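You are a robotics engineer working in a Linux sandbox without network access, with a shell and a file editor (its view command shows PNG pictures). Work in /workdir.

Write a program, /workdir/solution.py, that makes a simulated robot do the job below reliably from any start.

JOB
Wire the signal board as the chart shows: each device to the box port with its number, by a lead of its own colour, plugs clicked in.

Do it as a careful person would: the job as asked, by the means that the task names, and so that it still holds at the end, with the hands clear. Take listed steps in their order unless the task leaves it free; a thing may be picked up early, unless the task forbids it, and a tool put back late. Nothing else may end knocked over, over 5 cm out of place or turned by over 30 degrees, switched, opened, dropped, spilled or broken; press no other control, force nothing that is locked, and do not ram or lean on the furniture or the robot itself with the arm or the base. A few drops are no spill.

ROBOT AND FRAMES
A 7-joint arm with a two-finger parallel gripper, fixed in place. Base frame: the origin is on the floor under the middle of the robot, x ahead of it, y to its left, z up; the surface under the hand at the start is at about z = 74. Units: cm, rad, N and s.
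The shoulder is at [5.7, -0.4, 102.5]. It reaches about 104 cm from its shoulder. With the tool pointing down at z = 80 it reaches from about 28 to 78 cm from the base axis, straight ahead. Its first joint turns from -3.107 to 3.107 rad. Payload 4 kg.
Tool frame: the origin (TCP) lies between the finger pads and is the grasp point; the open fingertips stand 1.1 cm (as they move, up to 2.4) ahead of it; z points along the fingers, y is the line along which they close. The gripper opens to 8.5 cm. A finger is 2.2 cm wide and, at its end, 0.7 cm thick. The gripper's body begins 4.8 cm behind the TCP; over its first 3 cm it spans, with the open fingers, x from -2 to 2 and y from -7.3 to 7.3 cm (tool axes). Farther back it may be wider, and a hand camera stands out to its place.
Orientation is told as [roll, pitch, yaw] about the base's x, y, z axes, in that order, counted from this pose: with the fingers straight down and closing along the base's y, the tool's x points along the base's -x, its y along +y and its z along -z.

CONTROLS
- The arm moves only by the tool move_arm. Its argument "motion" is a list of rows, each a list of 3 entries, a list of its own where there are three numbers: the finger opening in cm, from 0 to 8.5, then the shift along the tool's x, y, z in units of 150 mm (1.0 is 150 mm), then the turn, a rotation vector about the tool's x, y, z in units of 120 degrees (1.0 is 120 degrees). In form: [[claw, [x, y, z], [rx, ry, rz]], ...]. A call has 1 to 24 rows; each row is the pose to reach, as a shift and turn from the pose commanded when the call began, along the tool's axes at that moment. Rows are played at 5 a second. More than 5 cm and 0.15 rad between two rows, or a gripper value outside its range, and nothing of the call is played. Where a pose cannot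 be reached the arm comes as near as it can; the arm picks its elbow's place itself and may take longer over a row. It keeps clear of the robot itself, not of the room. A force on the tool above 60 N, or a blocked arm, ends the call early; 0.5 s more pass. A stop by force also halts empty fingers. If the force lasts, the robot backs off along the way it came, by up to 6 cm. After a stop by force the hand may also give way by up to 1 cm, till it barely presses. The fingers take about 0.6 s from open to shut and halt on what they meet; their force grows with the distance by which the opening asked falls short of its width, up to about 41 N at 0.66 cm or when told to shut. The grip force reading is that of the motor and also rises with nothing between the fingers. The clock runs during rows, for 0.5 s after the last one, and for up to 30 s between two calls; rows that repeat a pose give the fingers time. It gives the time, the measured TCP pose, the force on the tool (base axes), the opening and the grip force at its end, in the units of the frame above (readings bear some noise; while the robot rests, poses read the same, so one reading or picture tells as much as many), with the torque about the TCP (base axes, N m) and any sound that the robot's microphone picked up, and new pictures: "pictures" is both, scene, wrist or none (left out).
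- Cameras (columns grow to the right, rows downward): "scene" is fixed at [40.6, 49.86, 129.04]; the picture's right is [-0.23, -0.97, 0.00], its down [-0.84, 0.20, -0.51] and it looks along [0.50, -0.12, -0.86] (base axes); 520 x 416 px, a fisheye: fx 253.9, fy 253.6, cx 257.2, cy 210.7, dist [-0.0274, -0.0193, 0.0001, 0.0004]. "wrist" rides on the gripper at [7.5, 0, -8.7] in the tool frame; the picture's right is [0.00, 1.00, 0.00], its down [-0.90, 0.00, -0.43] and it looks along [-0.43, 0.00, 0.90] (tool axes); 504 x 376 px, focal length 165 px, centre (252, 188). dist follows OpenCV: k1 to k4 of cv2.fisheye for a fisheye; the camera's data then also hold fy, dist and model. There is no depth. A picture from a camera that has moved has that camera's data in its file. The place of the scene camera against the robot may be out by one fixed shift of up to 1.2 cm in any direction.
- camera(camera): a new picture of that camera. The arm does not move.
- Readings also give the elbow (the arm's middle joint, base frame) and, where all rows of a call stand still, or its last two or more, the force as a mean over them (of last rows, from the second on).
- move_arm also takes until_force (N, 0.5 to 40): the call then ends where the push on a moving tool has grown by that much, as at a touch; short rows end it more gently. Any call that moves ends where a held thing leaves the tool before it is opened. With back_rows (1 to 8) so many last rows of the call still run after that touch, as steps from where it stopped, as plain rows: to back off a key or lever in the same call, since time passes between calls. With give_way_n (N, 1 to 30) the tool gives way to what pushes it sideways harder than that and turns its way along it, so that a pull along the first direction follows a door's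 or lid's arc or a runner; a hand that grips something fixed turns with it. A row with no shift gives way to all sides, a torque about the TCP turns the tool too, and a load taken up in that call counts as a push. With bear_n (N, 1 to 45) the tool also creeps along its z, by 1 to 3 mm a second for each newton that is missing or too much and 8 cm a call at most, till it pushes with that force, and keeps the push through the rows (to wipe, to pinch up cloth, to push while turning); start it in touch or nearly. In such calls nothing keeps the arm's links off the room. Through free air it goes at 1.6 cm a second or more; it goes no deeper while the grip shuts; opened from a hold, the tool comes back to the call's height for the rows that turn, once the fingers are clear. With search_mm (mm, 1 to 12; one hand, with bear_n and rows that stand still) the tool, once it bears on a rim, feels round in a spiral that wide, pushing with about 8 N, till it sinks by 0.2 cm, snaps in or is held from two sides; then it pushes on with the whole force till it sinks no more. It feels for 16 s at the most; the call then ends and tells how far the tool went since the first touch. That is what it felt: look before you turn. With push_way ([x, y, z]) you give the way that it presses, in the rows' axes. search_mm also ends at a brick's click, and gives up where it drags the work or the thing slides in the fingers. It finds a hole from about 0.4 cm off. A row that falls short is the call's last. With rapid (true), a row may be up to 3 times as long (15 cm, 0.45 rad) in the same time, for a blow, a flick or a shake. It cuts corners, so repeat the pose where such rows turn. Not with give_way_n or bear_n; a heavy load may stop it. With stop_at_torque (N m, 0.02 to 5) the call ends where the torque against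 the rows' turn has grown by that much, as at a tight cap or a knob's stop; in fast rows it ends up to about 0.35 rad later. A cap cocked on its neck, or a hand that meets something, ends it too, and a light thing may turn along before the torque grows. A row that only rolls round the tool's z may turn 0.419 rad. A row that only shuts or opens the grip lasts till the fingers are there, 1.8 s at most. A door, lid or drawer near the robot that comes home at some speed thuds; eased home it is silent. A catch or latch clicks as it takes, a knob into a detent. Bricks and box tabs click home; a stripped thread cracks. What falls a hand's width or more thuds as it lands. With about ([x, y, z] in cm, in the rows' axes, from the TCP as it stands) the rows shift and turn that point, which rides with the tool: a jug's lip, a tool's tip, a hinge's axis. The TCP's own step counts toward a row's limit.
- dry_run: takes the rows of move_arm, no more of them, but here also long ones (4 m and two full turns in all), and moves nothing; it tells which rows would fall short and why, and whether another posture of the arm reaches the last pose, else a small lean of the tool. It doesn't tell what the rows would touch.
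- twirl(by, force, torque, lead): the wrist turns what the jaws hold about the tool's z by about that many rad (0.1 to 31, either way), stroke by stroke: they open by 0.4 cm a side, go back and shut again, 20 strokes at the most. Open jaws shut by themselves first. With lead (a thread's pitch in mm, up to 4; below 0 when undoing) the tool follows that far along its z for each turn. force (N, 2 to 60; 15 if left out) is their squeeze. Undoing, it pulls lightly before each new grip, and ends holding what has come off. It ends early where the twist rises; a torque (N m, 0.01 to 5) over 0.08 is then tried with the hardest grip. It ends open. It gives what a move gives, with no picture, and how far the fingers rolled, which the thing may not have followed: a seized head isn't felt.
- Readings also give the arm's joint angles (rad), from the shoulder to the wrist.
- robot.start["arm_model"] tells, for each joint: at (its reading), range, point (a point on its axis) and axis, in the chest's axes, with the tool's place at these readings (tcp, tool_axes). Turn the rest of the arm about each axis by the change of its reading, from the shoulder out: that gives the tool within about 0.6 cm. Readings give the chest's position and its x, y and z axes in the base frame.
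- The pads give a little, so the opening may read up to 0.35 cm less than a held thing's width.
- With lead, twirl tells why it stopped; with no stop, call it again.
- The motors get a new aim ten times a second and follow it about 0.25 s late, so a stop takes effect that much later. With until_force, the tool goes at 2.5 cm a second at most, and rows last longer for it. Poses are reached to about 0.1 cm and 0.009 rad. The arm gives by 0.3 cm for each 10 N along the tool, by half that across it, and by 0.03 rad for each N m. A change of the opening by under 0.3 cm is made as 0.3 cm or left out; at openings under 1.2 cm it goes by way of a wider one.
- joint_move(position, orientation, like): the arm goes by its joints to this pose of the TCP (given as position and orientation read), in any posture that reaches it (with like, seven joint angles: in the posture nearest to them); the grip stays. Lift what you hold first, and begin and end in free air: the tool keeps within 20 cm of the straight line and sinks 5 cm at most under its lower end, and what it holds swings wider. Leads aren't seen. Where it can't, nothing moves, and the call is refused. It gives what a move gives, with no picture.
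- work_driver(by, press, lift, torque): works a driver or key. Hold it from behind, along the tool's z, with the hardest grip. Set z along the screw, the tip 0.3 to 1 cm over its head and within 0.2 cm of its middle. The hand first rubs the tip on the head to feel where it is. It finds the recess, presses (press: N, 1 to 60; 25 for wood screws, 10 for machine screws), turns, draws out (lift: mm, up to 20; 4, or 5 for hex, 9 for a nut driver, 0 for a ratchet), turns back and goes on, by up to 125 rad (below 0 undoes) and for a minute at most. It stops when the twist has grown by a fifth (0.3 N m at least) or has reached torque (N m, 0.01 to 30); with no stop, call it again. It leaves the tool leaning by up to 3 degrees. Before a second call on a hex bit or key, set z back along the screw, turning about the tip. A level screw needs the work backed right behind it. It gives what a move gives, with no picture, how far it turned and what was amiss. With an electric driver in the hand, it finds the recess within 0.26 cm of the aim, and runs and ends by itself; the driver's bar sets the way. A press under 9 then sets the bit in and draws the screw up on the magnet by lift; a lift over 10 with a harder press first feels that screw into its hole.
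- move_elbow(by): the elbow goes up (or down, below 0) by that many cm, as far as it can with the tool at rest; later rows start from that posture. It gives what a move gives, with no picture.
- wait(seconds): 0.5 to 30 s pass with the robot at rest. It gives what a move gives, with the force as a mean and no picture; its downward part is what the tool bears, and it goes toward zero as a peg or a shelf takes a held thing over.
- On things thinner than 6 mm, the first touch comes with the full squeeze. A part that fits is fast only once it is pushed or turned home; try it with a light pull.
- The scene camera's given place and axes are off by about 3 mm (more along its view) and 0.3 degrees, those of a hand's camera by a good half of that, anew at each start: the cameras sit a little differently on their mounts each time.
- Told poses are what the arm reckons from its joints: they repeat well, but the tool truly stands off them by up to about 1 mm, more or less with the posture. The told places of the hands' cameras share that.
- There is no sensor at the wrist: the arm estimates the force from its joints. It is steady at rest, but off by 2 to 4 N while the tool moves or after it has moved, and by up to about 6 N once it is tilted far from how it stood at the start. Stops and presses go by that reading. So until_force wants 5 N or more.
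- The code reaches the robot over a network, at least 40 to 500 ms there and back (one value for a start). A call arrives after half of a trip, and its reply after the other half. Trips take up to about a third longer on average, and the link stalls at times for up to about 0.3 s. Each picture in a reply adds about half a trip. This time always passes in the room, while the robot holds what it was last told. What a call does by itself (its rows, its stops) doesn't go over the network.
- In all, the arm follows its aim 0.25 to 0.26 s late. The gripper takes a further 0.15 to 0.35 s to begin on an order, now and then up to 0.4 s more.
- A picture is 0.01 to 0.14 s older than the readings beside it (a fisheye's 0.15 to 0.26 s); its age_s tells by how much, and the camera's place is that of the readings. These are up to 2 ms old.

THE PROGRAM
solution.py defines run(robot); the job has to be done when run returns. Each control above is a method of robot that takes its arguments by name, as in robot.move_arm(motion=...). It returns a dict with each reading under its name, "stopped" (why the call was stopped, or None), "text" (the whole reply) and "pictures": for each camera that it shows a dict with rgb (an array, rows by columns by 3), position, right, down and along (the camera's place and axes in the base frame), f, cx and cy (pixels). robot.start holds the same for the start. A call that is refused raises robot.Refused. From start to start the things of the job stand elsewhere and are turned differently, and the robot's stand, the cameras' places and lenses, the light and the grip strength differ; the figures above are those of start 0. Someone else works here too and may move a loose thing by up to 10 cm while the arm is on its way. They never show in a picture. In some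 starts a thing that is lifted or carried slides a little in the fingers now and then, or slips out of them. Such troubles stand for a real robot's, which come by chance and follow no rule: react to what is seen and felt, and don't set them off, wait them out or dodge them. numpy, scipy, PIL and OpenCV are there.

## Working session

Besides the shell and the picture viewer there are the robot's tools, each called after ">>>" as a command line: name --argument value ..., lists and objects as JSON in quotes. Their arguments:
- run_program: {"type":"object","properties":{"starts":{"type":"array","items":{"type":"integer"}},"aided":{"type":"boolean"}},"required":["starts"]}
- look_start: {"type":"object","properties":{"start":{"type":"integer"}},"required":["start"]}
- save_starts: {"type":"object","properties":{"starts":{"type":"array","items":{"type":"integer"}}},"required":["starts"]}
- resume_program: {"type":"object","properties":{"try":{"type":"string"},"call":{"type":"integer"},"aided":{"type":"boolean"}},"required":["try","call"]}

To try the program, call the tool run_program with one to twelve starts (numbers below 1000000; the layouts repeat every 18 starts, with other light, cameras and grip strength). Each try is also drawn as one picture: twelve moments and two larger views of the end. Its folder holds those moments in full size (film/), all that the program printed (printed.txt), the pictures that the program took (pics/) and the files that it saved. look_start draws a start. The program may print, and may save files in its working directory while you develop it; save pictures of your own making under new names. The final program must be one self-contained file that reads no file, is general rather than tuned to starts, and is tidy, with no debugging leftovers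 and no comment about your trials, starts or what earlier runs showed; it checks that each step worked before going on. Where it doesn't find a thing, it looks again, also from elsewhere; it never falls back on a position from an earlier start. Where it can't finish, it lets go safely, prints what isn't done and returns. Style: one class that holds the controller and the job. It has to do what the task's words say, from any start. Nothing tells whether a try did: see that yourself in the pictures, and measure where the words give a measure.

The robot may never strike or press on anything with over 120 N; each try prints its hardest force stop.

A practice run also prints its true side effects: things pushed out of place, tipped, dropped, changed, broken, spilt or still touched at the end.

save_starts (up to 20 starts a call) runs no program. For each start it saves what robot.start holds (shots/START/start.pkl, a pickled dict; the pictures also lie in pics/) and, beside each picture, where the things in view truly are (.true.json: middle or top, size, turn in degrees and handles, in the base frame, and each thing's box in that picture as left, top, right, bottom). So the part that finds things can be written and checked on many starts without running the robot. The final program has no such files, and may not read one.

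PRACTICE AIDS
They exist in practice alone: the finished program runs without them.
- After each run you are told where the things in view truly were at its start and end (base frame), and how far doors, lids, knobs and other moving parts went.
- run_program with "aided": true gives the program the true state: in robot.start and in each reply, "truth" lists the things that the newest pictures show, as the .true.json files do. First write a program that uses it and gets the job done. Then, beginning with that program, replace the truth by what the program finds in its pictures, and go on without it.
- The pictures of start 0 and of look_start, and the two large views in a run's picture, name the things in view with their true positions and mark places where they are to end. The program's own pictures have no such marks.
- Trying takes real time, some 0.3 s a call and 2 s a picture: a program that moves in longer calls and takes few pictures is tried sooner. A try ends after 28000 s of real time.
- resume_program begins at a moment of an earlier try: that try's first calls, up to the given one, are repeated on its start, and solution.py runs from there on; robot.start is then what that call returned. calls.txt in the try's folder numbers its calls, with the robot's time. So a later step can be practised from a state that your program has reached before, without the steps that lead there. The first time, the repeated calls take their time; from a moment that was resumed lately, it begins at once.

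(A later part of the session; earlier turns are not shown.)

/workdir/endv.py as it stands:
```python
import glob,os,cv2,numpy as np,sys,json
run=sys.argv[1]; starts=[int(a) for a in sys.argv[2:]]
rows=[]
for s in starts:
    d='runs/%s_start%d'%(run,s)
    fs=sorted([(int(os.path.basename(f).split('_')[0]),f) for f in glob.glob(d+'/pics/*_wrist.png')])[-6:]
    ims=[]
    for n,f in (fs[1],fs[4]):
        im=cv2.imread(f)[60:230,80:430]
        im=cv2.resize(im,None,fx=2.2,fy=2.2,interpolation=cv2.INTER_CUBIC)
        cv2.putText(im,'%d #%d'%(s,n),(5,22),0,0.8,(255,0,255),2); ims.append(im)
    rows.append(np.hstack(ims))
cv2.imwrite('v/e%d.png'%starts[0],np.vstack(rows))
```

>>> run_program --starts '[120,121,122,123,124,125,126,127,128,129,130,131]'

```text
start 120: the program ran to its end; ended at 1467 s after 730 calls; force stops 0; side effects: none; picture: runs/083_start120/film.png
truly, at the start (base frame, cm): yellow lead middle [75.8, 27.2, 74.4]; yellow plug middle [71.9, 17.8, 74.8], turned 166.0 degrees; yellow plug middle [75.1, 17.2, 74.8], turned 165.0 degrees; blue lead middle [44.3, 35.2, 74.3]; blue plug middle [44.5, 25.1, 74.8], turned 57.0 degrees; blue plug middle [47.8, 25.7, 74.8], turned 163.0 degrees; blue lead middle [55.7, 38.0, 74.3]; blue plug middle [58.4, 28.3, 74.8], turned 72.0 degrees; blue plug middle [61.5, 29.7, 74.8], turned 177.0 degrees; red lead middle [41.8, 2.2, 74.3]; red plug middle [41.6, 12.4, 74.8], turned -162.0 degrees; red plug middle [45.0, 11.8, 74.8], turned -35.0 degrees; blue lead middle [66.8, -34.8, 74.3]; blue plug middle [65.3, -24.8, 74.8], turned -87.0 degrees; blue plug middle [68.7, -24.9, 74.8], turned -149.0 degrees; yellow lead middle [60.2, -34.5, 74.3]
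truly, at the end (base frame, cm): yellow lead middle [62.5, 12.9, 85.8]; yellow plug middle [56.2, 10.4, 79.6], turned -38.0 degrees; yellow plug middle [65.3, 6.2, 79.6], turned -102.0 degrees; blue lead middle [63.6, 16.8, 81.9]; blue plug middle [56.2, 14.6, 79.6], turned 92.0 degrees; blue plug middle [65.3, 18.8, 79.6], turned -55.0 degrees; yellow lead middle [62.9, 16.7, 86.4]; yellow plug middle [65.3, 10.4, 79.6], turned 169.0 degrees; yellow plug middle [56.2, 18.8, 79.6], turned -142.0 degrees; blue lead middle [61.5, 13.2, 82.0]; blue plug middle [56.2, 6.2, 79.6], turned 142.0 degrees; blue plug middle [65.3, 14.7, 79.6], turned -60.0 degrees; red lead middle [61.1, 6.6, 85.9]; red plug middle [56.3, 2.1, 79.6], turned -92.0 degrees; red plug middle [65.3, 2.0, 79.6], turned -133.0 degrees; blue lead middle [62.8, -9.0, 85.8]
Trouble: the fingers met something beside the plug
Trouble: the fingers met something beside the plug
Trouble: the fingers did not close on the plug alone
Trouble: the fingers did not close on the plug alone
Every device is wired to its port.

start 121: the program ran to its end; ended at 1780 s after 848 calls; force stops 0; side effects: none; picture: runs/083_start121/film.png
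truly, at the start (base frame, cm): yellow lead middle [58.4, 38.3, 75.0]; yellow plug middle [60.6, 28.7, 74.8], turned -165.0 degrees; yellow plug middle [63.8, 29.6, 74.8], turned -167.0 degrees; blue lead middle [33.4, 47.2, 74.3]; blue plug middle [35.4, 37.4, 74.8], turned 68.0 degrees; blue plug middle [38.6, 38.6, 74.8], turned 173.0 degrees; yellow lead middle [62.1, 51.6, 74.3]; yellow plug middle [63.6, 41.5, 74.8], turned 128.0 degrees; yellow plug middle [66.8, 42.6, 74.8], turned 177.0 degrees; blue lead middle [56.0, 46.9, 74.3]; blue plug middle [54.4, 37.0, 74.8], turned 60.0 degrees; blue plug middle [57.8, 37.0, 74.8], turned 175.0 degrees; red lead middle [34.0, -2.3, 74.3]; red plug middle [32.3, 7.6, 74.8], turned -152.0 degrees; red plug middle [35.7, 7.6, 74.8], turned -26.0 degrees; blue lead middle [56.6, -23.1, 74.3]
truly, at the end (base frame, cm): yellow lead middle [52.7, 21.1, 87.4]; yellow plug middle [55.3, 16.2, 79.6], turned 170.0 degrees; yellow plug middle [46.3, 20.4, 79.6], turned 147.0 degrees; blue lead middle [53.2, 28.9, 81.9]; blue plug middle [46.2, 24.6, 79.6], turned 87.0 degrees; blue plug middle [55.3, 28.9, 79.6], turned -56.0 degrees; yellow lead middle [53.5, 28.9, 85.7]; yellow plug middle [46.2, 28.8, 79.6], turned -67.0 degrees; yellow plug middle [55.3, 20.5, 79.6], turned -70.0 degrees; blue lead middle [51.5, 18.6, 83.6]; blue plug middle [46.3, 16.2, 79.6], turned 148.0 degrees; blue plug middle [55.3, 24.6, 79.6], turned -54.0 degrees; red lead middle [52.2, 16.5, 86.0]; red plug middle [55.3, 12.1, 79.6], turned -46.0 degrees; red plug middle [46.3, 12.0, 79.6], turned 149.0 degrees; blue lead middle [53.9, 6.1, 87.1]
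Trouble: the lead's other plug does not hang free
Every device is wired to its port.

start 122: the program ran to its end; ended at 1554 s after 696 calls; force stops 0; side effects: none; picture: runs/083_start122/film.png
truly, at the start (base frame, cm): yellow lead middle [65.8, 33.3, 74.3]; yellow plug middle [69.3, 24.2, 74.8], turned 109.0 degrees; yellow plug middle [72.4, 25.5, 74.8], turned -171.0 degrees; blue lead middle [41.5, 46.1, 74.3]; blue plug middle [43.5, 36.2, 74.8], turned 68.0 degrees; blue plug middle [46.7, 37.4, 74.8], turned 173.0 degrees; yellow lead middle [74.9, 42.9, 74.3]; yellow plug middle [69.3, 34.4, 74.8], turned -17.0 degrees; yellow plug middle [72.4, 33.1, 74.8], turned 133.0 degrees; blue lead middle [51.9, 41.5, 74.3]; blue plug middle [51.1, 31.5, 74.8], turned 52.0 degrees; blue plug middle [54.5, 31.8, 74.8], turned 157.0 degrees; red lead middle [42.5, -1.8, 74.3]; red plug middle [37.8, 6.7, 74.8], turned -112.0 degrees; red plug middle [40.8, 8.3, 74.8], turned -15.0 degrees; blue lead middle [68.1, -16.0, 74.4]
truly, at the end (base frame, cm): yellow lead middle [58.7, 22.7, 86.2]; yellow plug middle [51.2, 23.8, 79.6], turned 141.0 degrees; yellow plug middle [60.3, 15.4, 79.6], turned -71.0 degrees; blue lead middle [56.3, 25.1, 81.8]; blue plug middle [51.3, 19.6, 79.6], turned 93.0 degrees; blue plug middle [60.3, 23.8, 79.6], turned -56.0 degrees; yellow lead middle [58.5, 16.5, 86.8]; yellow plug middle [51.3, 15.4, 79.6], turned 150.0 degrees; yellow plug middle [60.3, 11.1, 79.6], turned -60.0 degrees; blue lead middle [54.8, 19.1, 83.0]; blue plug middle [51.2, 11.2, 79.6], turned 142.0 degrees; blue plug middle [60.3, 19.6, 79.6], turned -67.0 degrees; red lead middle [56.8, 11.7, 84.9]; red plug middle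 [51.3, 7.0, 79.6], turned -86.0 degrees; red plug middle [60.3, 7.0, 79.6], turned -104.0 degrees; blue lead middle [60.3, 0.5, 84.4]
Trouble: the fingers met something beside the plug
Every device is wired to its port.

start 123: the program ran to its end; ended at 5862 s after 2543 calls; force stops 0; side effects: none; picture: runs/083_start123/film.png
truly, at the start (base frame, cm): yellow lead middle [77.0, 38.5, 74.3]; yellow plug middle [75.3, 28.6, 74.8], turned 100.0 degrees; yellow plug middle [78.7, 28.6, 74.8], turned 161.0 degrees; blue lead middle [61.4, 40.4, 74.3]; blue plug middle [56.8, 31.5, 74.8], turned 29.0 degrees; blue plug middle [60.0, 30.5, 74.8], turned 134.0 degrees; yellow lead middle [82.9, 28.7, 74.3]; yellow plug middle [80.4, 18.9, 74.8], turned 105.0 degrees; yellow plug middle [83.8, 18.6, 74.8], turned 155.0 degrees; blue lead middle [69.7, 40.7, 74.3]; blue plug middle [67.3, 30.9, 74.8], turned 43.0 degrees; blue plug middle [70.7, 30.7, 74.8], turned 148.0 degrees; red lead middle [52.5, 4.0, 74.3]; red plug middle [53.4, 14.1, 74.8], turned -167.0 degrees; red plug middle [56.7, 13.2, 74.8], turned -41.0 degrees; blue lead middle [76.9, -36.5, 74.3]
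truly, at the end (base frame, cm): yellow lead middle [72.6, 7.8, 82.2]; yellow plug middle [75.3, 6.3, 79.6], turned 11.0 degrees; yellow plug middle [66.2, 10.3, 79.7], turned -82.0 degrees; blue lead middle [73.6, -7.6, 81.5]; blue plug middle [75.3, -10.6, 79.6], turned 52.0 degrees; blue plug middle [66.2, -2.2, 79.6], turned -132.0 degrees; yellow lead middle [74.4, -7.4, 83.7]; yellow plug middle [75.4, -2.2, 79.6], turned 109.0 degrees; yellow plug middle [66.1, -6.4, 79.6], turned -129.0 degrees; blue lead middle [70.6, 17.8, 83.1]; blue plug middle [66.1, 14.5, 79.6], turned 54.0 degrees; blue plug middle [75.3, 18.8, 79.6], turned 116.0 degrees; red lead middle [73.9, 4.8, 82.2]; red plug middle [66.1, 2.0, 79.6], turned -83.0 degrees; red plug middle [75.3, 2.0, 79.6], turned -117.0 degrees; blue lead middle [73.5, -9.1, 85.4]
Trouble: the fingers met something beside the plug
Trouble: the fingers met something beside the plug
Trouble: the fingers met something beside the plug
Trouble: the fingers met something beside the plug
Trouble: the plug slipped out of the fingers
Trouble: the fingers met something beside the plug
Trouble: the fingers met something beside the plug
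Trouble: the fingers met something beside the plug
Trouble: the fingers met something beside the plug
Trouble: the fingers met something beside the plug
Trouble: the hand was stopped on its way: stopped in row 4: the arm was blocked (hand on something outside); the commanded pose is now the measured one
Trouble: the fingers did not close on the plug alone
Trouble: the plug has turned in the fingers
Trouble: the plug did not click in
Trouble: the plug slipped out of the fingers
Trouble: the plug has turned in the fingers
Trouble: the fingers met something beside the plug
Trouble: the plug did not click in
Trouble: the plug did not click in
Trouble: the plug cannot be got at
Trouble: the fingers met something beside the plug
Trouble: the fingers met something beside the plug
Trouble: the plug did not click in
Every device is wired to its port.

start 124: the program ran to its end; ended at 2173 s after 901 calls; force stops 0; side effects: none; picture: runs/083_start124/film.png
truly, at the start (base frame, cm): yellow lead middle [62.0, 43.5, 74.3]; yellow plug middle [60.3, 33.6, 74.8], turned 100.0 degrees; yellow plug middle [63.7, 33.6, 74.8], turned 161.0 degrees; blue lead middle [40.5, 43.4, 74.3]; blue plug middle [43.6, 33.9, 74.8], turned 74.0 degrees; blue plug middle [46.6, 35.5, 74.8], turned 180.0 degrees; yellow lead middle [73.8, 41.5, 74.3]; yellow plug middle [70.8, 31.9, 74.8], turned 102.0 degrees; yellow plug middle [74.2, 31.4, 74.8], turned 152.0 degrees; blue lead middle [51.7, 42.1, 74.3]; blue plug middle [51.3, 32.0, 74.8], turned 54.0 degrees; blue plug middle [54.6, 32.5, 74.8], turned 159.0 degrees; red lead middle [39.7, -1.5, 74.3]; red plug middle [37.4, 8.1, 74.8], turned -135.0 degrees; red plug middle [40.8, 8.2, 74.8], turned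 -72.0 degrees; blue lead middle [62.0, -29.5, 74.3]
truly, at the end (base frame, cm): yellow lead middle [58.3, 16.6, 86.9]; yellow plug middle [51.2, 15.4, 79.6], turned 152.0 degrees; yellow plug middle [60.3, 11.2, 79.6], turned -55.0 degrees; blue lead middle [58.2, 23.7, 82.1]; blue plug middle [51.3, 19.6, 79.6], turned 84.0 degrees; blue plug middle [60.3, 23.9, 79.6], turned -46.0 degrees; yellow lead middle [58.7, 3.6, 84.2]; yellow plug middle [51.2, -1.4, 79.6], turned 121.0 degrees; yellow plug middle [60.3, 2.8, 79.6], turned -80.0 degrees; blue lead middle [55.4, 18.7, 82.0]; blue plug middle [51.3, 11.2, 79.6], turned 146.0 degrees; blue plug middle [60.3, 19.6, 79.6], turned -60.0 degrees; red lead middle [56.3, 10.8, 86.5]; red plug middle [51.3, 7.1, 79.6], turned -88.0 degrees; red plug middle [60.3, 7.0, 79.6], turned -114.0 degrees; blue lead middle [55.1, -2.5, 84.1]
Trouble: the fingers did not close on the plug alone
Trouble: the hand was stopped on its way: stopped in row 6: the held thing left the tool; the commanded pose is now the measured one
Trouble: the hand was stopped on its way: stopped in row 8: the held thing left the tool; the commanded pose is now the measured one
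Trouble: the plug did not click in
Every device is wired to its port.

start 125: the program ran to its end; ended at 1912 s after 817 calls; force stops 0; side effects: none; picture: runs/083_start125/film.png
truly, at the start (base frame, cm): yellow lead middle [72.0, 38.5, 74.3]; yellow plug middle [70.3, 28.5, 74.8], turned 100.0 degrees; yellow plug middle [73.7, 28.5, 74.8], turned 161.0 degrees; blue lead middle [50.2, 36.4, 74.3]; blue plug middle [49.6, 26.4, 74.8], turned 53.0 degrees; blue plug middle [53.0, 26.8, 74.8], turned 158.0 degrees; yellow lead middle [85.2, 31.8, 74.3]; yellow plug middle [90.1, 22.9, 74.8], turned 148.0 degrees; yellow plug middle [92.8, 25.0, 74.8], turned -162.0 degrees; blue lead middle [62.4, 37.1, 74.3]; blue plug middle [62.2, 27.1, 74.8], turned 55.0 degrees; blue plug middle [65.5, 27.5, 74.8], turned 160.0 degrees; red lead middle [52.7, -11.1, 74.3]; red plug middle [49.2, -1.7, 74.8], turned -146.0 degrees; red plug middle [52.5, -0.9, 74.8], turned -7.0 degrees; blue lead middle [75.3, -26.2, 74.3]
truly, at the end (base frame, cm): yellow lead middle [69.3, 17.5, 86.3]; yellow plug middle [61.3, 18.7, 79.6], turned 151.0 degrees; yellow plug middle [70.3, 10.4, 79.6], turned -61.0 degrees; blue lead middle [66.7, 19.9, 81.3]; blue plug middle [61.3, 14.6, 79.6], turned 87.0 degrees; blue plug middle [70.3, 18.8, 79.6], turned -61.0 degrees; yellow lead middle [68.4, 11.5, 87.0]; yellow plug middle [61.2, 10.4, 79.6], turned 146.0 degrees; yellow plug middle [70.3, 6.2, 79.6], turned -63.0 degrees; blue lead middle [69.0, 9.3, 81.8]; blue plug middle [61.3, 6.2, 79.6], turned 122.0 degrees; blue plug middle [70.3, 14.6, 79.6], turned -69.0 degrees; red lead middle [65.8, 6.3, 85.7]; red plug middle [61.2, 2.0, 79.6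], turned -88.0 degrees; red plug middle [70.3, 1.9, 79.6], turned -104.0 degrees; blue lead middle [69.0, -4.2, 86.9]
Every device is wired to its port.

start 126: the program ran to its end; ended at 1994 s after 841 calls; force stops 0; side effects: none; picture: runs/083_start126/film.png
truly, at the start (base frame, cm): yellow lead middle [69.1, 34.3, 74.3]; yellow plug middle [68.3, 24.2, 74.8], turned 111.0 degrees; yellow plug middle [71.7, 24.6, 74.8], turned 153.0 degrees; blue lead middle [43.0, 41.1, 74.3]; blue plug middle [38.2, 32.3, 74.8], turned 28.0 degrees; blue plug middle [41.4, 31.2, 74.8], turned 133.0 degrees; yellow lead middle [71.3, 43.4, 74.5]; yellow plug middle [70.0, 33.3, 74.8], turned -7.0 degrees; yellow plug middle [73.7, 33.5, 74.8], turned 5.0 degrees; blue lead middle [49.6, 42.2, 74.3]; blue plug middle [48.5, 32.2, 74.8], turned 50.0 degrees; blue plug middle [51.8, 32.4, 74.8], turned 155.0 degrees; red lead middle [40.3, 2.4, 74.3]; red plug middle [37.0, 12.0, 74.8], turned -144.0 degrees; red plug middle [40.4, 12.5, 74.8], turned -17.0 degrees; blue lead middle [70.0, -22.1, 74.3]
truly, at the end (base frame, cm): yellow lead middle [58.5, 22.5, 85.4]; yellow plug middle [60.3, 15.3, 79.6], turned -169.0 degrees; yellow plug middle [51.2, 23.7, 79.6], turned 93.0 degrees; blue lead middle [56.2, 23.8, 81.2]; blue plug middle [51.3, 19.6, 79.6], turned 2.0 degrees; blue plug middle [60.3, 23.7, 79.6], turned -58.0 degrees; yellow lead middle [58.5, 16.8, 86.5]; yellow plug middle [51.3, 15.3, 79.6], turned 148.0 degrees; yellow plug middle [60.3, 11.2, 79.6], turned -55.0 degrees; blue lead middle [55.2, 18.9, 82.3]; blue plug middle [51.2, 11.2, 79.6], turned 137.0 degrees; blue plug middle [60.4, 19.6, 79.6], turned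 -78.0 degrees; red lead middle [56.1, 11.4, 86.1]; red plug middle [51.3, 7.1, 79.6], turned -85.0 degrees; red plug middle [60.3, 7.0, 79.6], turned -126.0 degrees; blue lead middle [58.9, 1.4, 86.7]
Trouble: the hand was stopped on its way: stopped in row 7: the held thing left the tool; the commanded pose is now the measured one
Trouble: the plug did not click in
Every device is wired to its port.

start 127: the program ran to its end; ended at 1400 s after 688 calls; force stops 0; side effects: none; picture: runs/083_start127/film.png
truly, at the start (base frame, cm): yellow lead middle [62.1, 52.5, 74.3]; yellow plug middle [60.5, 42.5, 74.8], turned 110.0 degrees; yellow plug middle [63.9, 42.6, 74.8], turned 160.0 degrees; blue lead middle [40.1, 52.4, 74.3]; blue plug middle [37.8, 42.6, 74.8], turned 43.0 degrees; blue plug middle [41.2, 42.4, 74.8], turned 148.0 degrees; yellow lead middle [73.6, 54.6, 74.3]; yellow plug middle [72.8, 44.6, 74.8], turned 115.0 degrees; yellow plug middle [76.1, 44.9, 74.8], turned 164.0 degrees; blue lead middle [53.0, 56.3, 74.3]; blue plug middle [52.6, 46.2, 74.8], turned 54.0 degrees; blue plug middle [56.0, 46.7, 74.8], turned 159.0 degrees; red lead middle [37.6, 11.8, 74.3]; red plug middle [36.4, 21.9, 74.8], turned -156.0 degrees; red plug middle [39.8, 21.7, 74.8], turned -29.0 degrees; blue lead middle [62.6, -19.8, 74.3]
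truly, at the end (base frame, cm): yellow lead middle [58.3, 26.6, 87.0]; yellow plug middle [51.2, 25.3, 79.6], turned 162.0 degrees; yellow plug middle [60.3, 21.1, 79.6], turned -60.0 degrees; blue lead middle [56.1, 35.2, 81.7]; blue plug middle [51.2, 29.6, 79.6], turned 90.0 degrees; blue plug middle [60.3, 33.8, 79.6], turned -56.0 degrees; yellow lead middle [54.6, 15.0, 85.1]; yellow plug middle [60.3, 12.8, 79.6], turned -116.0 degrees; yellow plug middle [51.2, 8.6, 79.6], turned -91.0 degrees; blue lead middle [54.9, 28.9, 83.0]; blue plug middle [51.2, 21.2, 79.6], turned 122.0 degrees; blue plug middle [60.3, 29.6, 79.6], turned -66.0 degrees; red lead middle [57.2, 21.5, 86.0]; red plug middle [60.3, 17.0, 79.6], turned -48.0 degrees; red plug middle [51.3, 17.0, 79.6], turned 156.0 degrees; blue lead middle [59.0, 11.4, 86.7]
Trouble: the plug slipped out of the fingers
Trouble: the hand was stopped on its way: stopped in row 8: the held thing left the tool; the commanded pose is now the measured one
Trouble: the hand was stopped on its way: stopped in row 8: the held thing left the tool; the commanded pose is now the measured one
Trouble: the fingers met something beside the plug
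Every device is wired to its port.

start 128: the program ran to its end; ended at 1458 s after 690 calls; force stops 0; side effects: none; picture: runs/083_start128/film.png
truly, at the start (base frame, cm): yellow lead middle [62.5, 38.3, 74.3]; yellow plug middle [60.3, 28.5, 74.8], turned 107.0 degrees; yellow plug middle [63.7, 28.3, 74.8], turned 156.0 degrees; blue lead middle [40.4, 38.8, 74.3]; blue plug middle [40.6, 28.8, 74.8], turned 57.0 degrees; blue plug middle [43.9, 29.4, 74.8], turned 162.0 degrees; yellow lead middle [67.5, 42.0, 74.3]; yellow plug middle [67.8, 31.9, 74.8], turned 121.0 degrees; yellow plug middle [71.1, 32.5, 74.8], turned 170.0 degrees; blue lead middle [55.6, 36.5, 74.3]; blue plug middle [53.3, 26.7, 74.8], turned 43.0 degrees; blue plug middle [56.7, 26.5, 74.8], turned 148.0 degrees; red lead middle [37.2, -5.5, 74.3]; red plug middle [36.9, 4.7, 74.8], turned -161.0 degrees; red plug middle [40.2, 4.2, 74.8], turned -34.0 degrees; blue lead middle [62.0, -34.6, 74.3]
truly, at the end (base frame, cm): yellow lead middle [58.4, 11.7, 86.7]; yellow plug middle [51.2, 10.3, 79.7], turned 146.0 degrees; yellow plug middle [60.3, 6.2, 79.6], turned -49.0 degrees; blue lead middle [58.6, 17.3, 81.8]; blue plug middle [51.3, 14.7, 79.6], turned 89.0 degrees; blue plug middle [60.3, 18.8, 79.6], turned -40.0 degrees; yellow lead middle [58.2, -1.4, 82.5]; yellow plug middle [51.3, -6.3, 79.6], turned 126.0 degrees; yellow plug middle [60.3, -2.2, 79.6], turned -54.0 degrees; blue lead middle [55.5, 13.2, 81.6]; blue plug middle [51.2, 6.2, 79.6], turned 119.0 degrees; blue plug middle [60.3, 14.6, 79.6], turned -47.0 degrees; red lead middle [56.1, 6.4, 86.0]; red plug middle [51.3, 2.1, 79.6], turned -88.0 degrees; red plug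 middle [60.3, 1.9, 79.6], turned -117.0 degrees; blue lead middle [58.9, -4.1, 87.2]
Trouble: the fingers met something beside the plug
Every device is wired to its port.

start 129: the program ran to its end; ended at 1945 s after 924 calls; force stops 0; side effects: none; picture: runs/083_start129/film.png
truly, at the start (base frame, cm): yellow lead middle [70.6, 40.0, 75.1]; yellow plug middle [70.6, 30.1, 74.8], turned 35.0 degrees; blue lead middle [43.1, 37.5, 74.3]; blue plug middle [37.3, 29.3, 74.8], turned 21.0 degrees; blue plug middle [40.4, 27.9, 74.8], turned 127.0 degrees; yellow lead middle [69.2, 47.4, 74.3]; yellow plug middle [66.1, 37.8, 74.8], turned 86.0 degrees; yellow plug middle [69.4, 37.3, 74.8], turned 161.0 degrees; blue lead middle [60.2, 46.8, 74.3]; blue plug middle [55.1, 38.1, 74.8], turned 26.0 degrees; blue plug middle [58.3, 36.9, 74.8], turned 131.0 degrees; red lead middle [41.7, 8.0, 74.3]; red plug middle [37.5, 17.1, 74.8], turned -146.0 degrees; red plug middle [40.7, 18.2, 74.8], turned -34.0 degrees; blue lead middle [64.3, -15.4, 74.3]; blue plug middle [67.0, -5.7, 74.8], turned -149.0 degrees
truly, at the end (base frame, cm): yellow lead middle [56.9, 21.8, 85.7]; yellow plug middle [51.2, 20.4, 79.6], turned 153.0 degrees; yellow plug middle [60.3, 16.3, 79.6], turned -138.0 degrees; blue lead middle [56.8, 29.8, 81.5]; blue plug middle [51.2, 24.6, 79.6], turned 106.0 degrees; blue plug middle [60.3, 28.9, 79.6], turned -51.0 degrees; yellow lead middle [59.5, 27.3, 84.7]; yellow plug middle [51.2, 28.8, 79.6], turned 147.0 degrees; yellow plug middle [60.3, 20.3, 79.6], turned -64.0 degrees; blue lead middle [55.0, 24.4, 82.6]; blue plug middle [51.3, 16.3, 79.6], turned 139.0 degrees; blue plug middle [60.3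, 24.6, 79.6], turned -65.0 degrees; red lead middle [57.7, 16.2, 86.7]; red plug middle [60.3, 12.1, 79.6], turned -62.0 degrees; red plug middle [51.3, 12.1, 79.6], turned 132.0 degrees; blue lead middle [59.3, 6.7, 85.3]
Trouble: the fingers met something beside the plug
Trouble: the fingers met something beside the plug
Every device is wired to its port.

start 130: the program ran to its end; ended at 1386 s after 632 calls; force stops 0; side effects: none; picture: runs/083_start130/film.png
truly, at the start (base frame, cm): yellow lead middle [57.0, 43.5, 74.3]; yellow plug middle [55.3, 33.6, 74.8], turned 100.0 degrees; yellow plug middle [58.7, 33.6, 74.8], turned 161.0 degrees; blue lead middle [34.0, 33.6, 74.3]; blue plug middle [31.5, 23.9, 74.8], turned 42.0 degrees; blue plug middle [34.9, 23.6, 74.8], turned 147.0 degrees; yellow lead middle [69.9, 31.9, 74.3]; yellow plug middle [65.4, 22.8, 74.8], turned 93.0 degrees; yellow plug middle [68.7, 21.9, 74.8], turned 143.0 degrees; blue lead middle [49.9, 42.5, 74.3]; blue plug middle [48.5, 32.5, 74.8], turned 48.0 degrees; blue plug middle [51.9, 32.6, 74.8], turned 153.0 degrees; red lead middle [35.4, 5.5, 74.3]; red plug middle [34.0, 15.6, 74.8], turned -155.0 degrees; red plug middle [37.4, 15.4, 74.8], turned -29.0 degrees; blue lead middle [62.4, -22.5, 74.3]
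truly, at the end (base frame, cm): yellow lead middle [49.7, 16.7, 84.7]; yellow plug middle [46.2, 23.7, 79.6], turned 152.0 degrees; yellow plug middle [55.3, 15.4, 79.6], turned -86.0 degrees; blue lead middle [53.9, 20.2, 81.6]; blue plug middle [46.3, 19.7, 79.6], turned 87.0 degrees; blue plug middle [55.3, 23.8, 79.6], turned -40.0 degrees; yellow lead middle [53.2, 17.0, 86.5]; yellow plug middle [46.2, 15.4, 79.7], turned 139.0 degrees; yellow plug middle [55.3, 11.2, 79.6], turned -30.0 degrees; blue lead middle [51.5, 17.2, 82.1]; blue plug middle [46.2, 11.2, 79.6], turned 124.0 degrees; blue plug middle [55.3, 19.6, 79.6], turned -46.0 degrees; red lead middle [50.8, 11.7, 86.0]; red plug middle [46.3, 7.1, 79.6], turned -91.0 degrees; red plug middle [55.3, 7.1, 79.6], turned -104.0 degrees; blue lead middle [50.2, -3.3, 83.2]
Trouble: the fingers met something beside the plug
Every device is wired to its port.

start 131: the program ran to its end; ended at 2477 s after 1124 calls; force stops 0; side effects: none; picture: runs/083_start131/film.png
truly, at the start (base frame, cm): yellow lead middle [76.0, 39.7, 74.3]; yellow plug middle [76.4, 29.6, 74.8], turned 119.0 degrees; yellow plug middle [79.7, 30.3, 74.8], turned 163.0 degrees; blue lead middle [55.4, 44.6, 74.3]; blue plug middle [48.9, 36.9, 74.8], turned 16.0 degrees; blue plug middle [51.8, 35.2, 74.8], turned 121.0 degrees; yellow lead middle [72.7, 47.6, 74.5]; yellow plug middle [73.2, 37.5, 74.8], turned -168.0 degrees; yellow plug middle [76.6, 38.2, 74.8], turned -160.0 degrees; blue lead middle [62.6, 50.9, 74.3]; blue plug middle [64.1, 41.0, 74.8], turned 65.0 degrees; blue plug middle [67.3, 42.0, 74.8], turned 170.0 degrees; red lead middle [52.5, 7.0, 74.3]; red plug middle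 [48.9, 16.4, 74.8], turned -130.0 degrees; red plug middle [52.2, 17.1, 74.8], turned -14.0 degrees; blue lead middle [72.5, -23.0, 74.3]
truly, at the end (base frame, cm): yellow lead middle [67.9, 21.8, 86.9]; yellow plug middle [70.3, 16.2, 79.6], turned 133.0 degrees; yellow plug middle [61.3, 20.4, 79.6], turned -124.0 degrees; blue lead middle [66.2, 29.1, 80.7]; blue plug middle [61.2, 24.6, 79.6], turned 93.0 degrees; blue plug middle [70.3, 28.7, 79.6], turned -48.0 degrees; yellow lead middle [67.6, 4.0, 82.9]; yellow plug middle [61.3, 3.6, 79.6], turned -21.0 degrees; yellow plug middle [70.3, 7.7, 79.6], turned 12.0 degrees; blue lead middle [65.1, 24.0, 82.8]; blue plug middle [61.2, 16.2, 79.6], turned 143.0 degrees; blue plug middle [70.3, 24.5, 79.6], turned -88.0 degrees; red lead middle [66.5, 16.7, 85.5]; red plug middle [61.3, 12.1, 79.6], turned -92.0 degrees; red plug middle [70.3, 12.0, 79.6], turned 163.0 degrees; blue lead middle [68.8, 6.4, 87.0]
Trouble: the fingers met something beside the plug
Trouble: the fingers met something beside the plug
Trouble: the fingers met something beside the plug
Trouble: the fingers met something beside the plug
Trouble: the plug did not click in
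Every device is wired to its port.
```

```bash
cd /workdir; cmp solution.py src_083/final.txt && echo same; python3 endv.py 083 120 121 122 123; python3 endv.py 083 124 125 126 127; python3 endv.py 083 128 129 130 131
```

```text
same
```

View /workdir/v/e120.png

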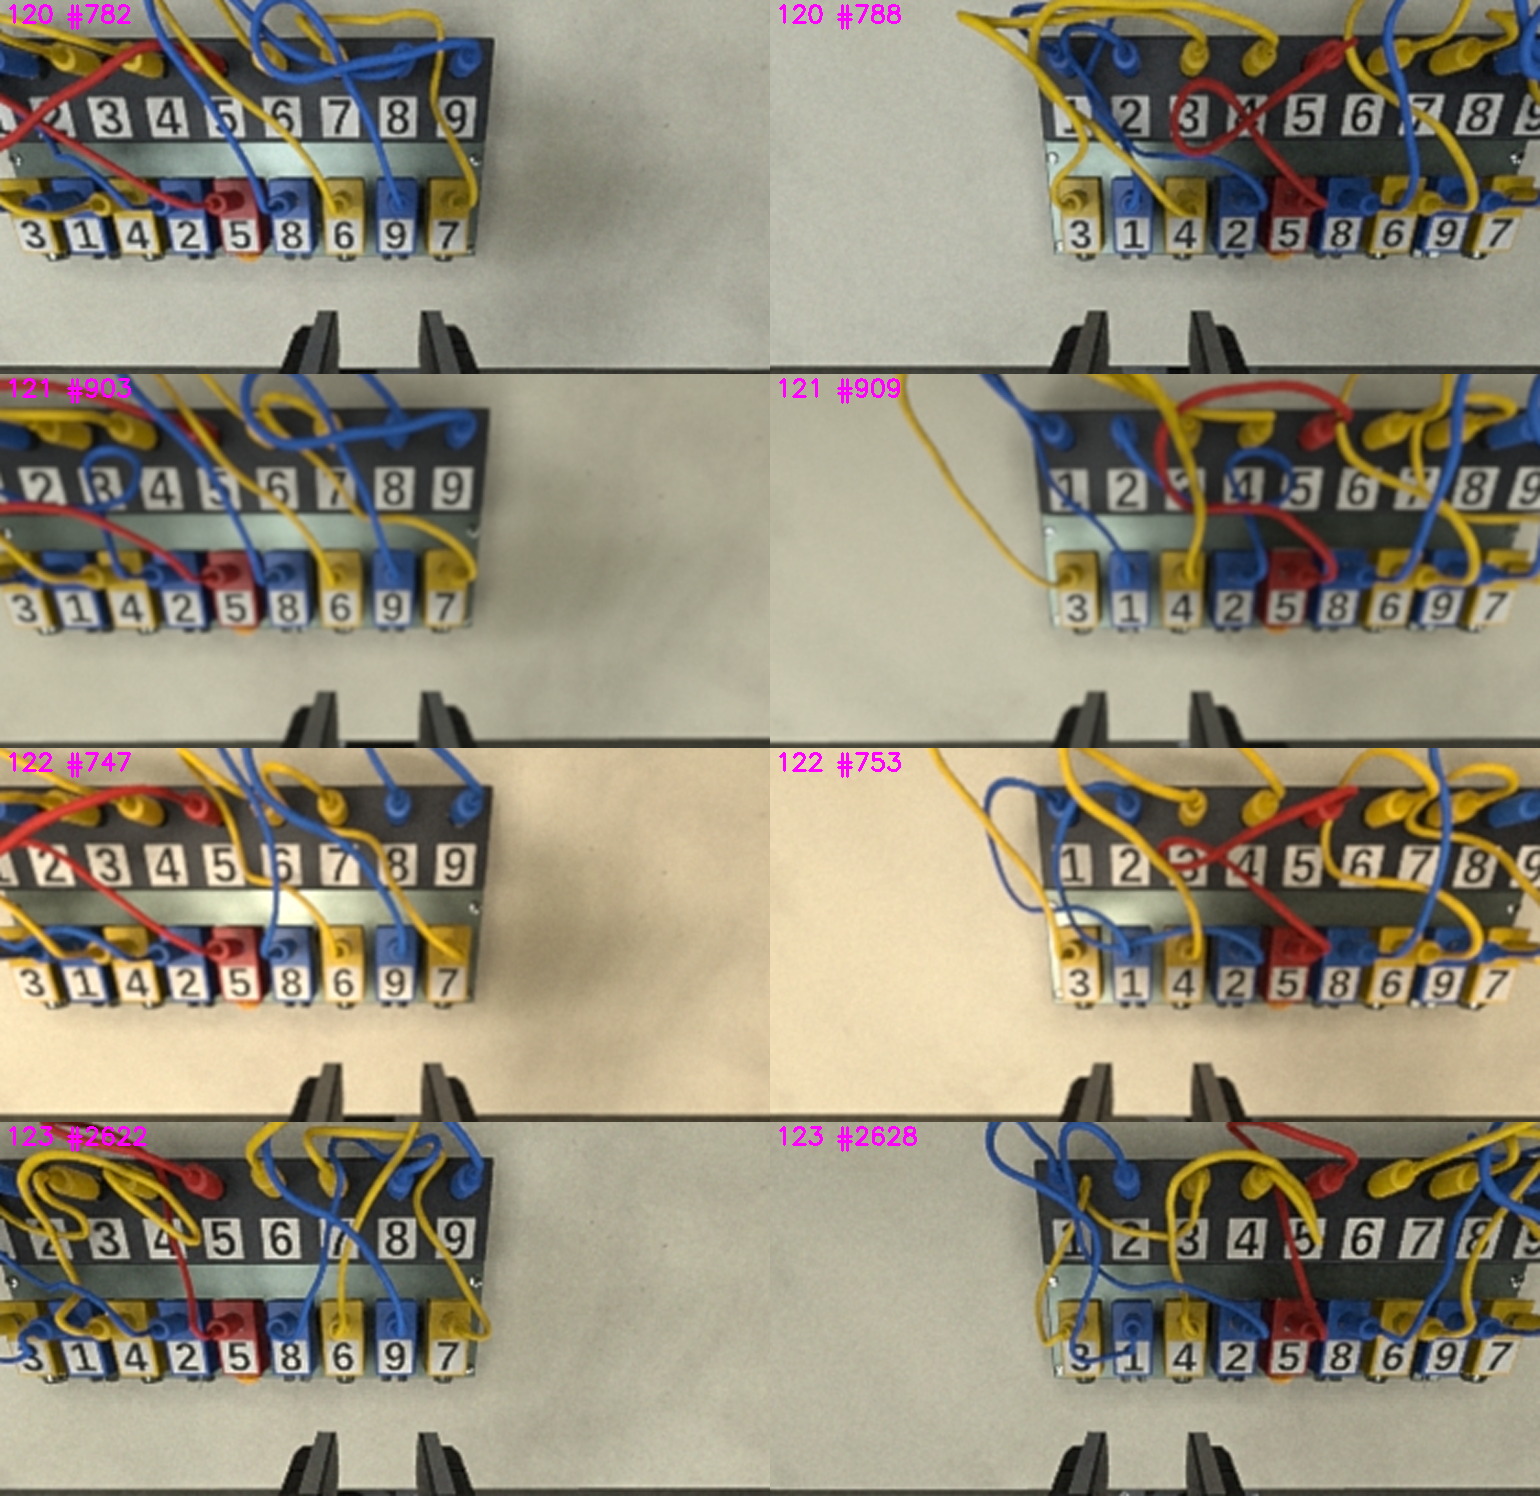

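View /workdir/v/e124.png

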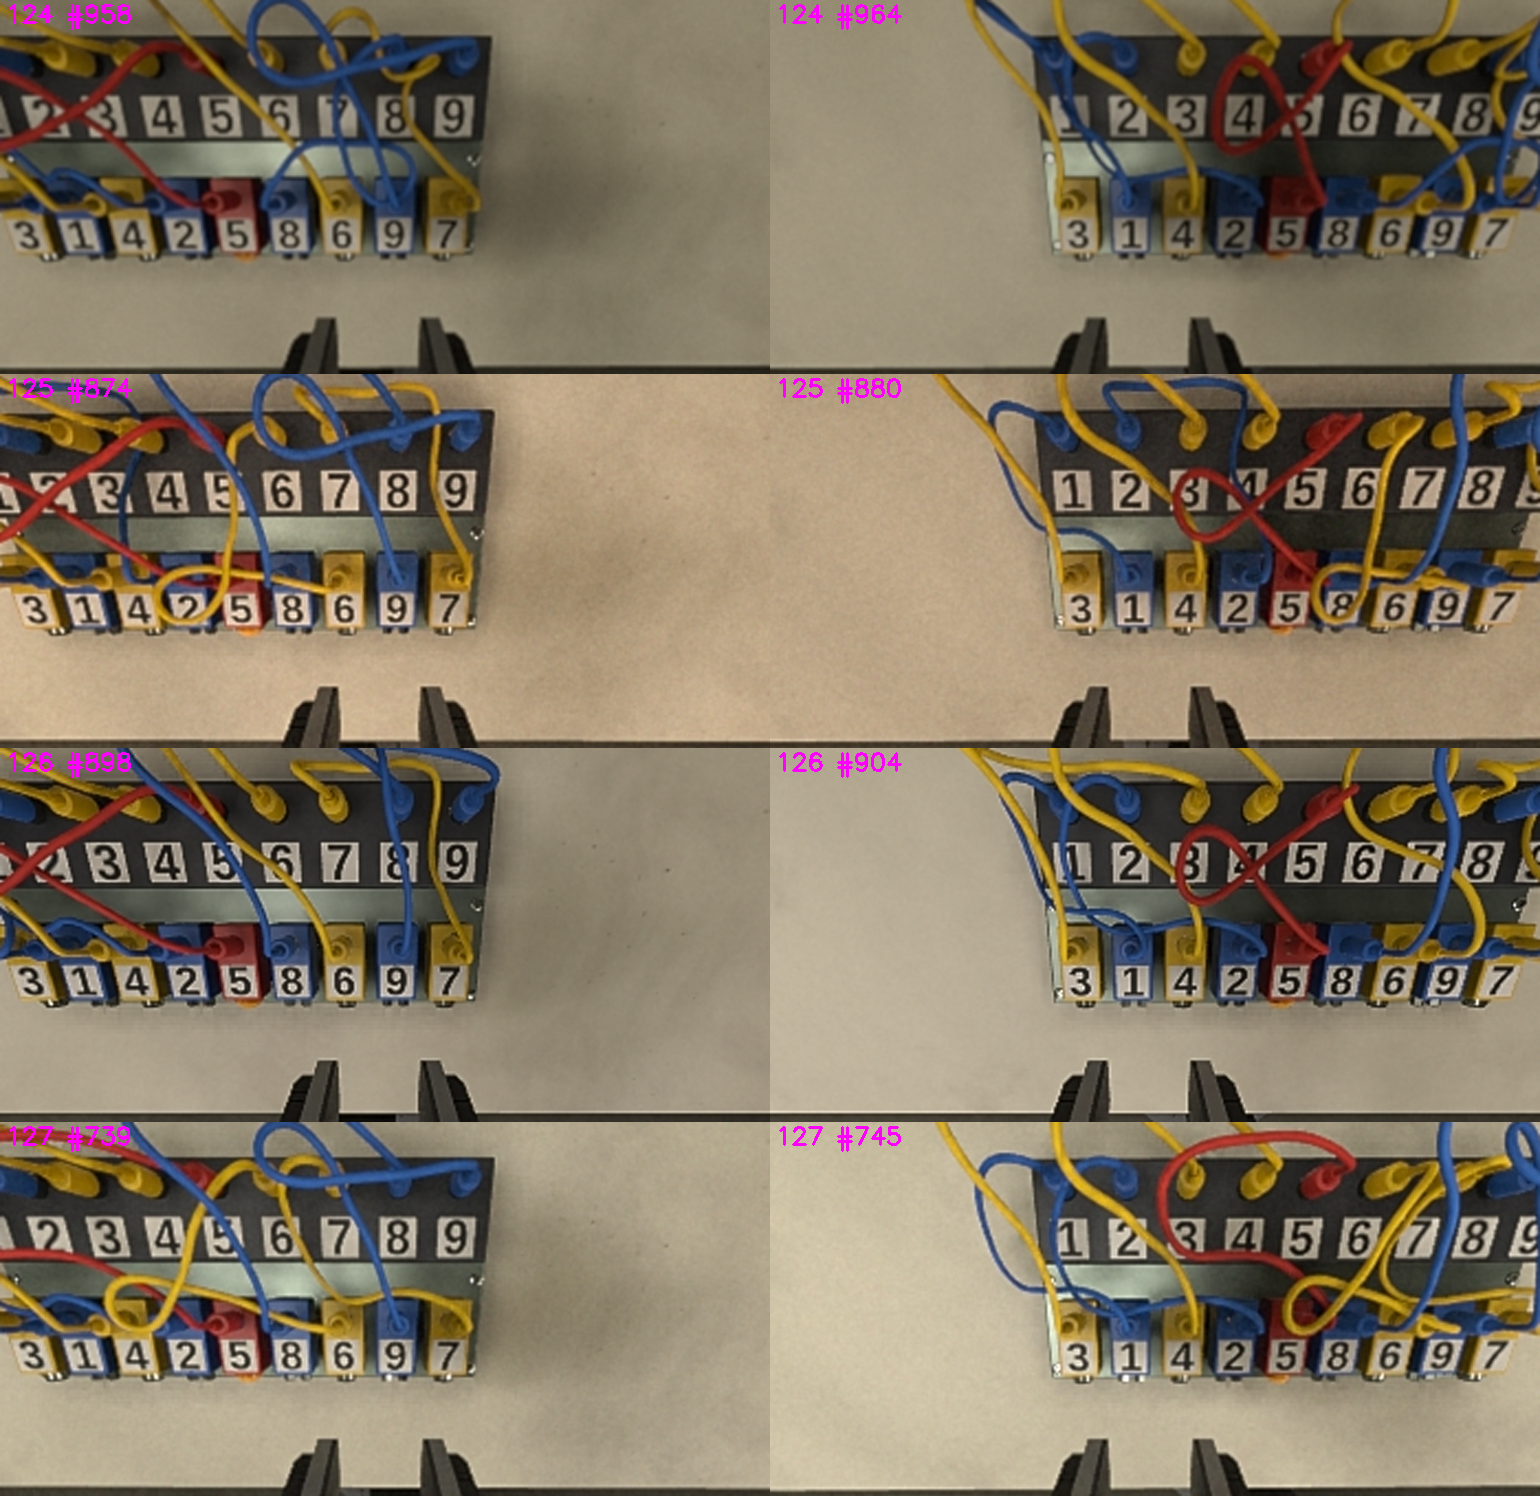

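View /workdir/v/e128.png

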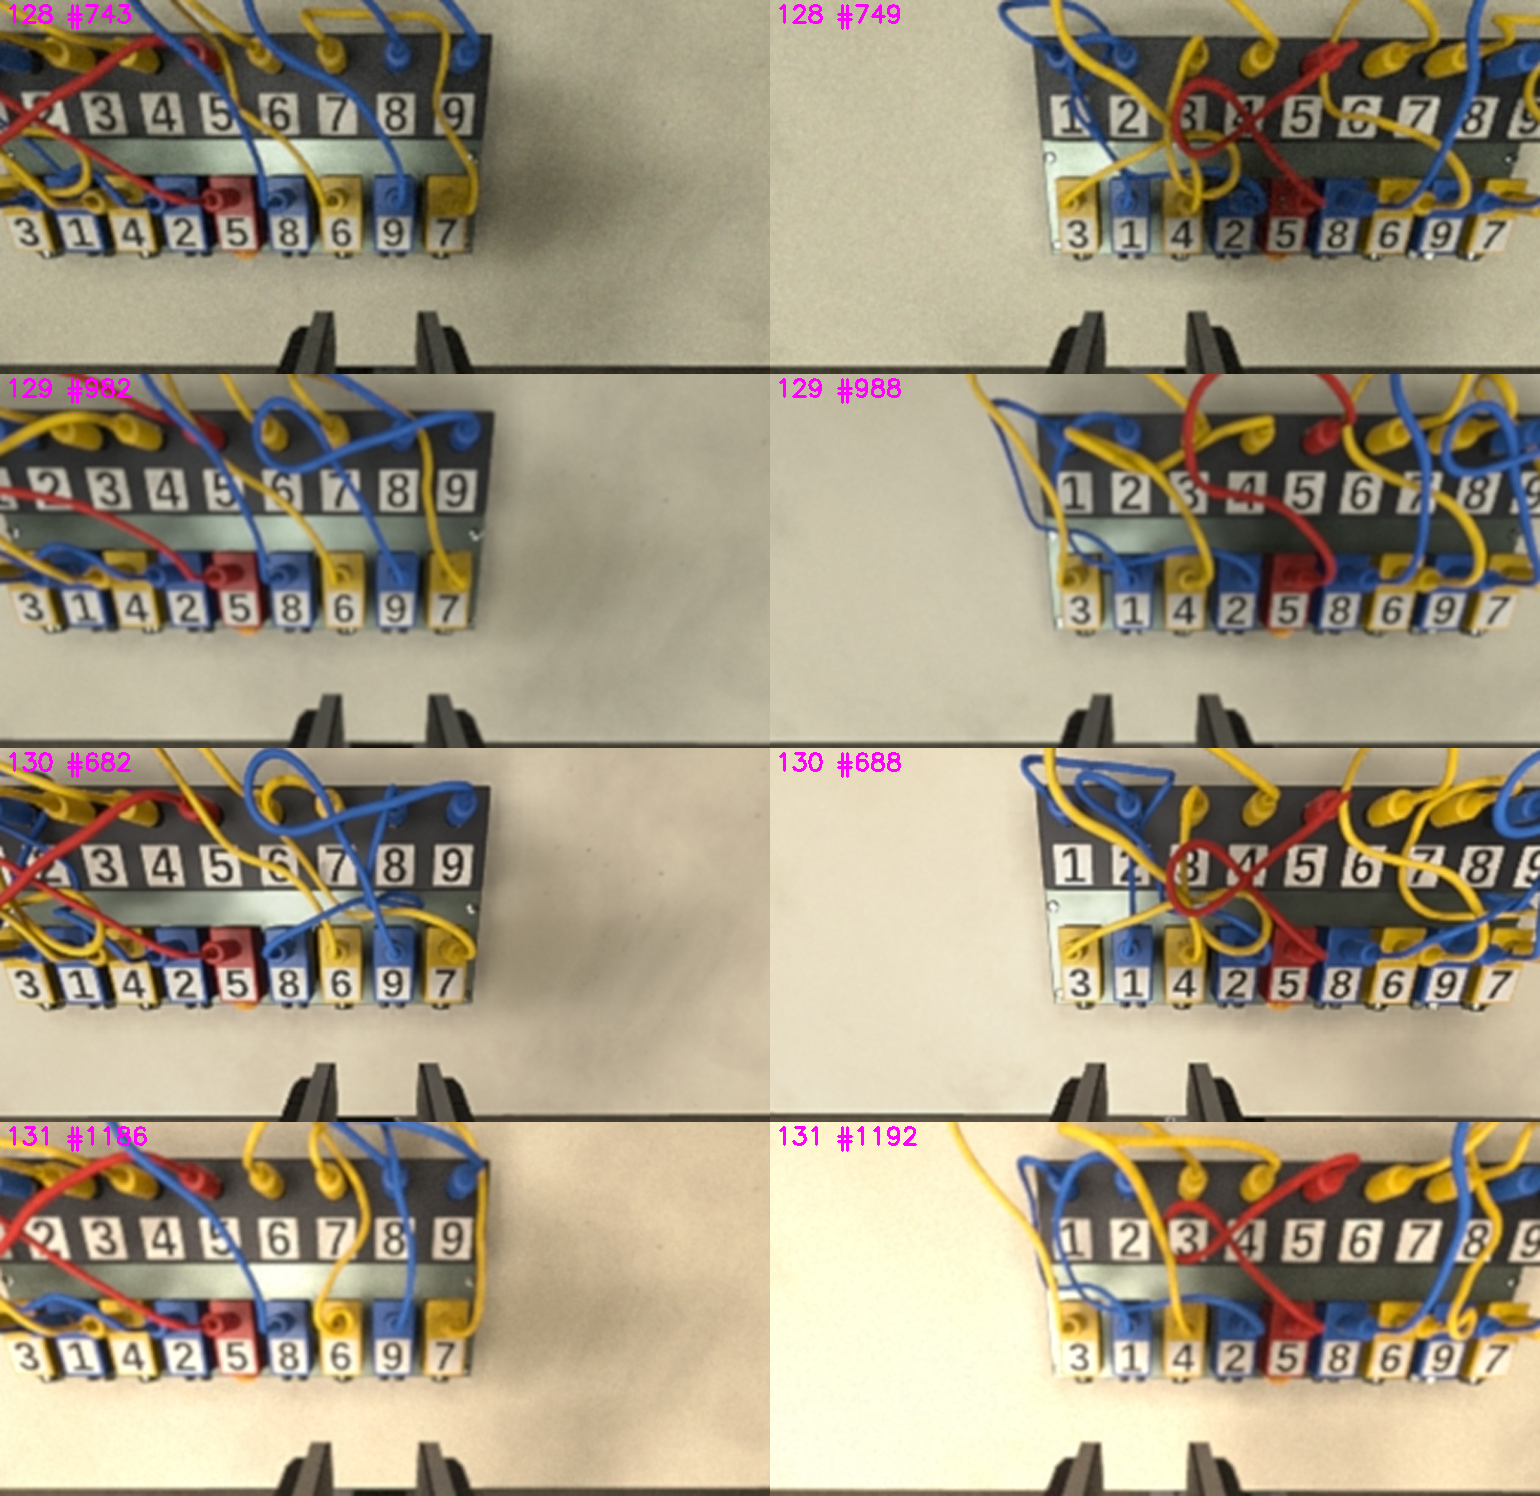

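```bash
cd /workdir; cmp solution.py src_083/final.txt && echo same; ls -d runs/083*; ls runs/083_start123 | head -30; tail -5 runs/083_start123/printed.txt
```

```text
same
runs/083_start120
runs/083_start121
runs/083_start122
runs/083_start123
runs/083_start124
runs/083_start125
runs/083_start126
runs/083_start127
runs/083_start128
runs/083_start129
runs/083_start130
runs/083_start131
calls.txt
film
film.png
pics
printed.txt
solution.py
Trouble: the plug cannot be got at
Trouble: the fingers met something beside the plug
Trouble: the fingers met something beside the plug
Trouble: the plug did not click in
Every device is wired to its port.
```

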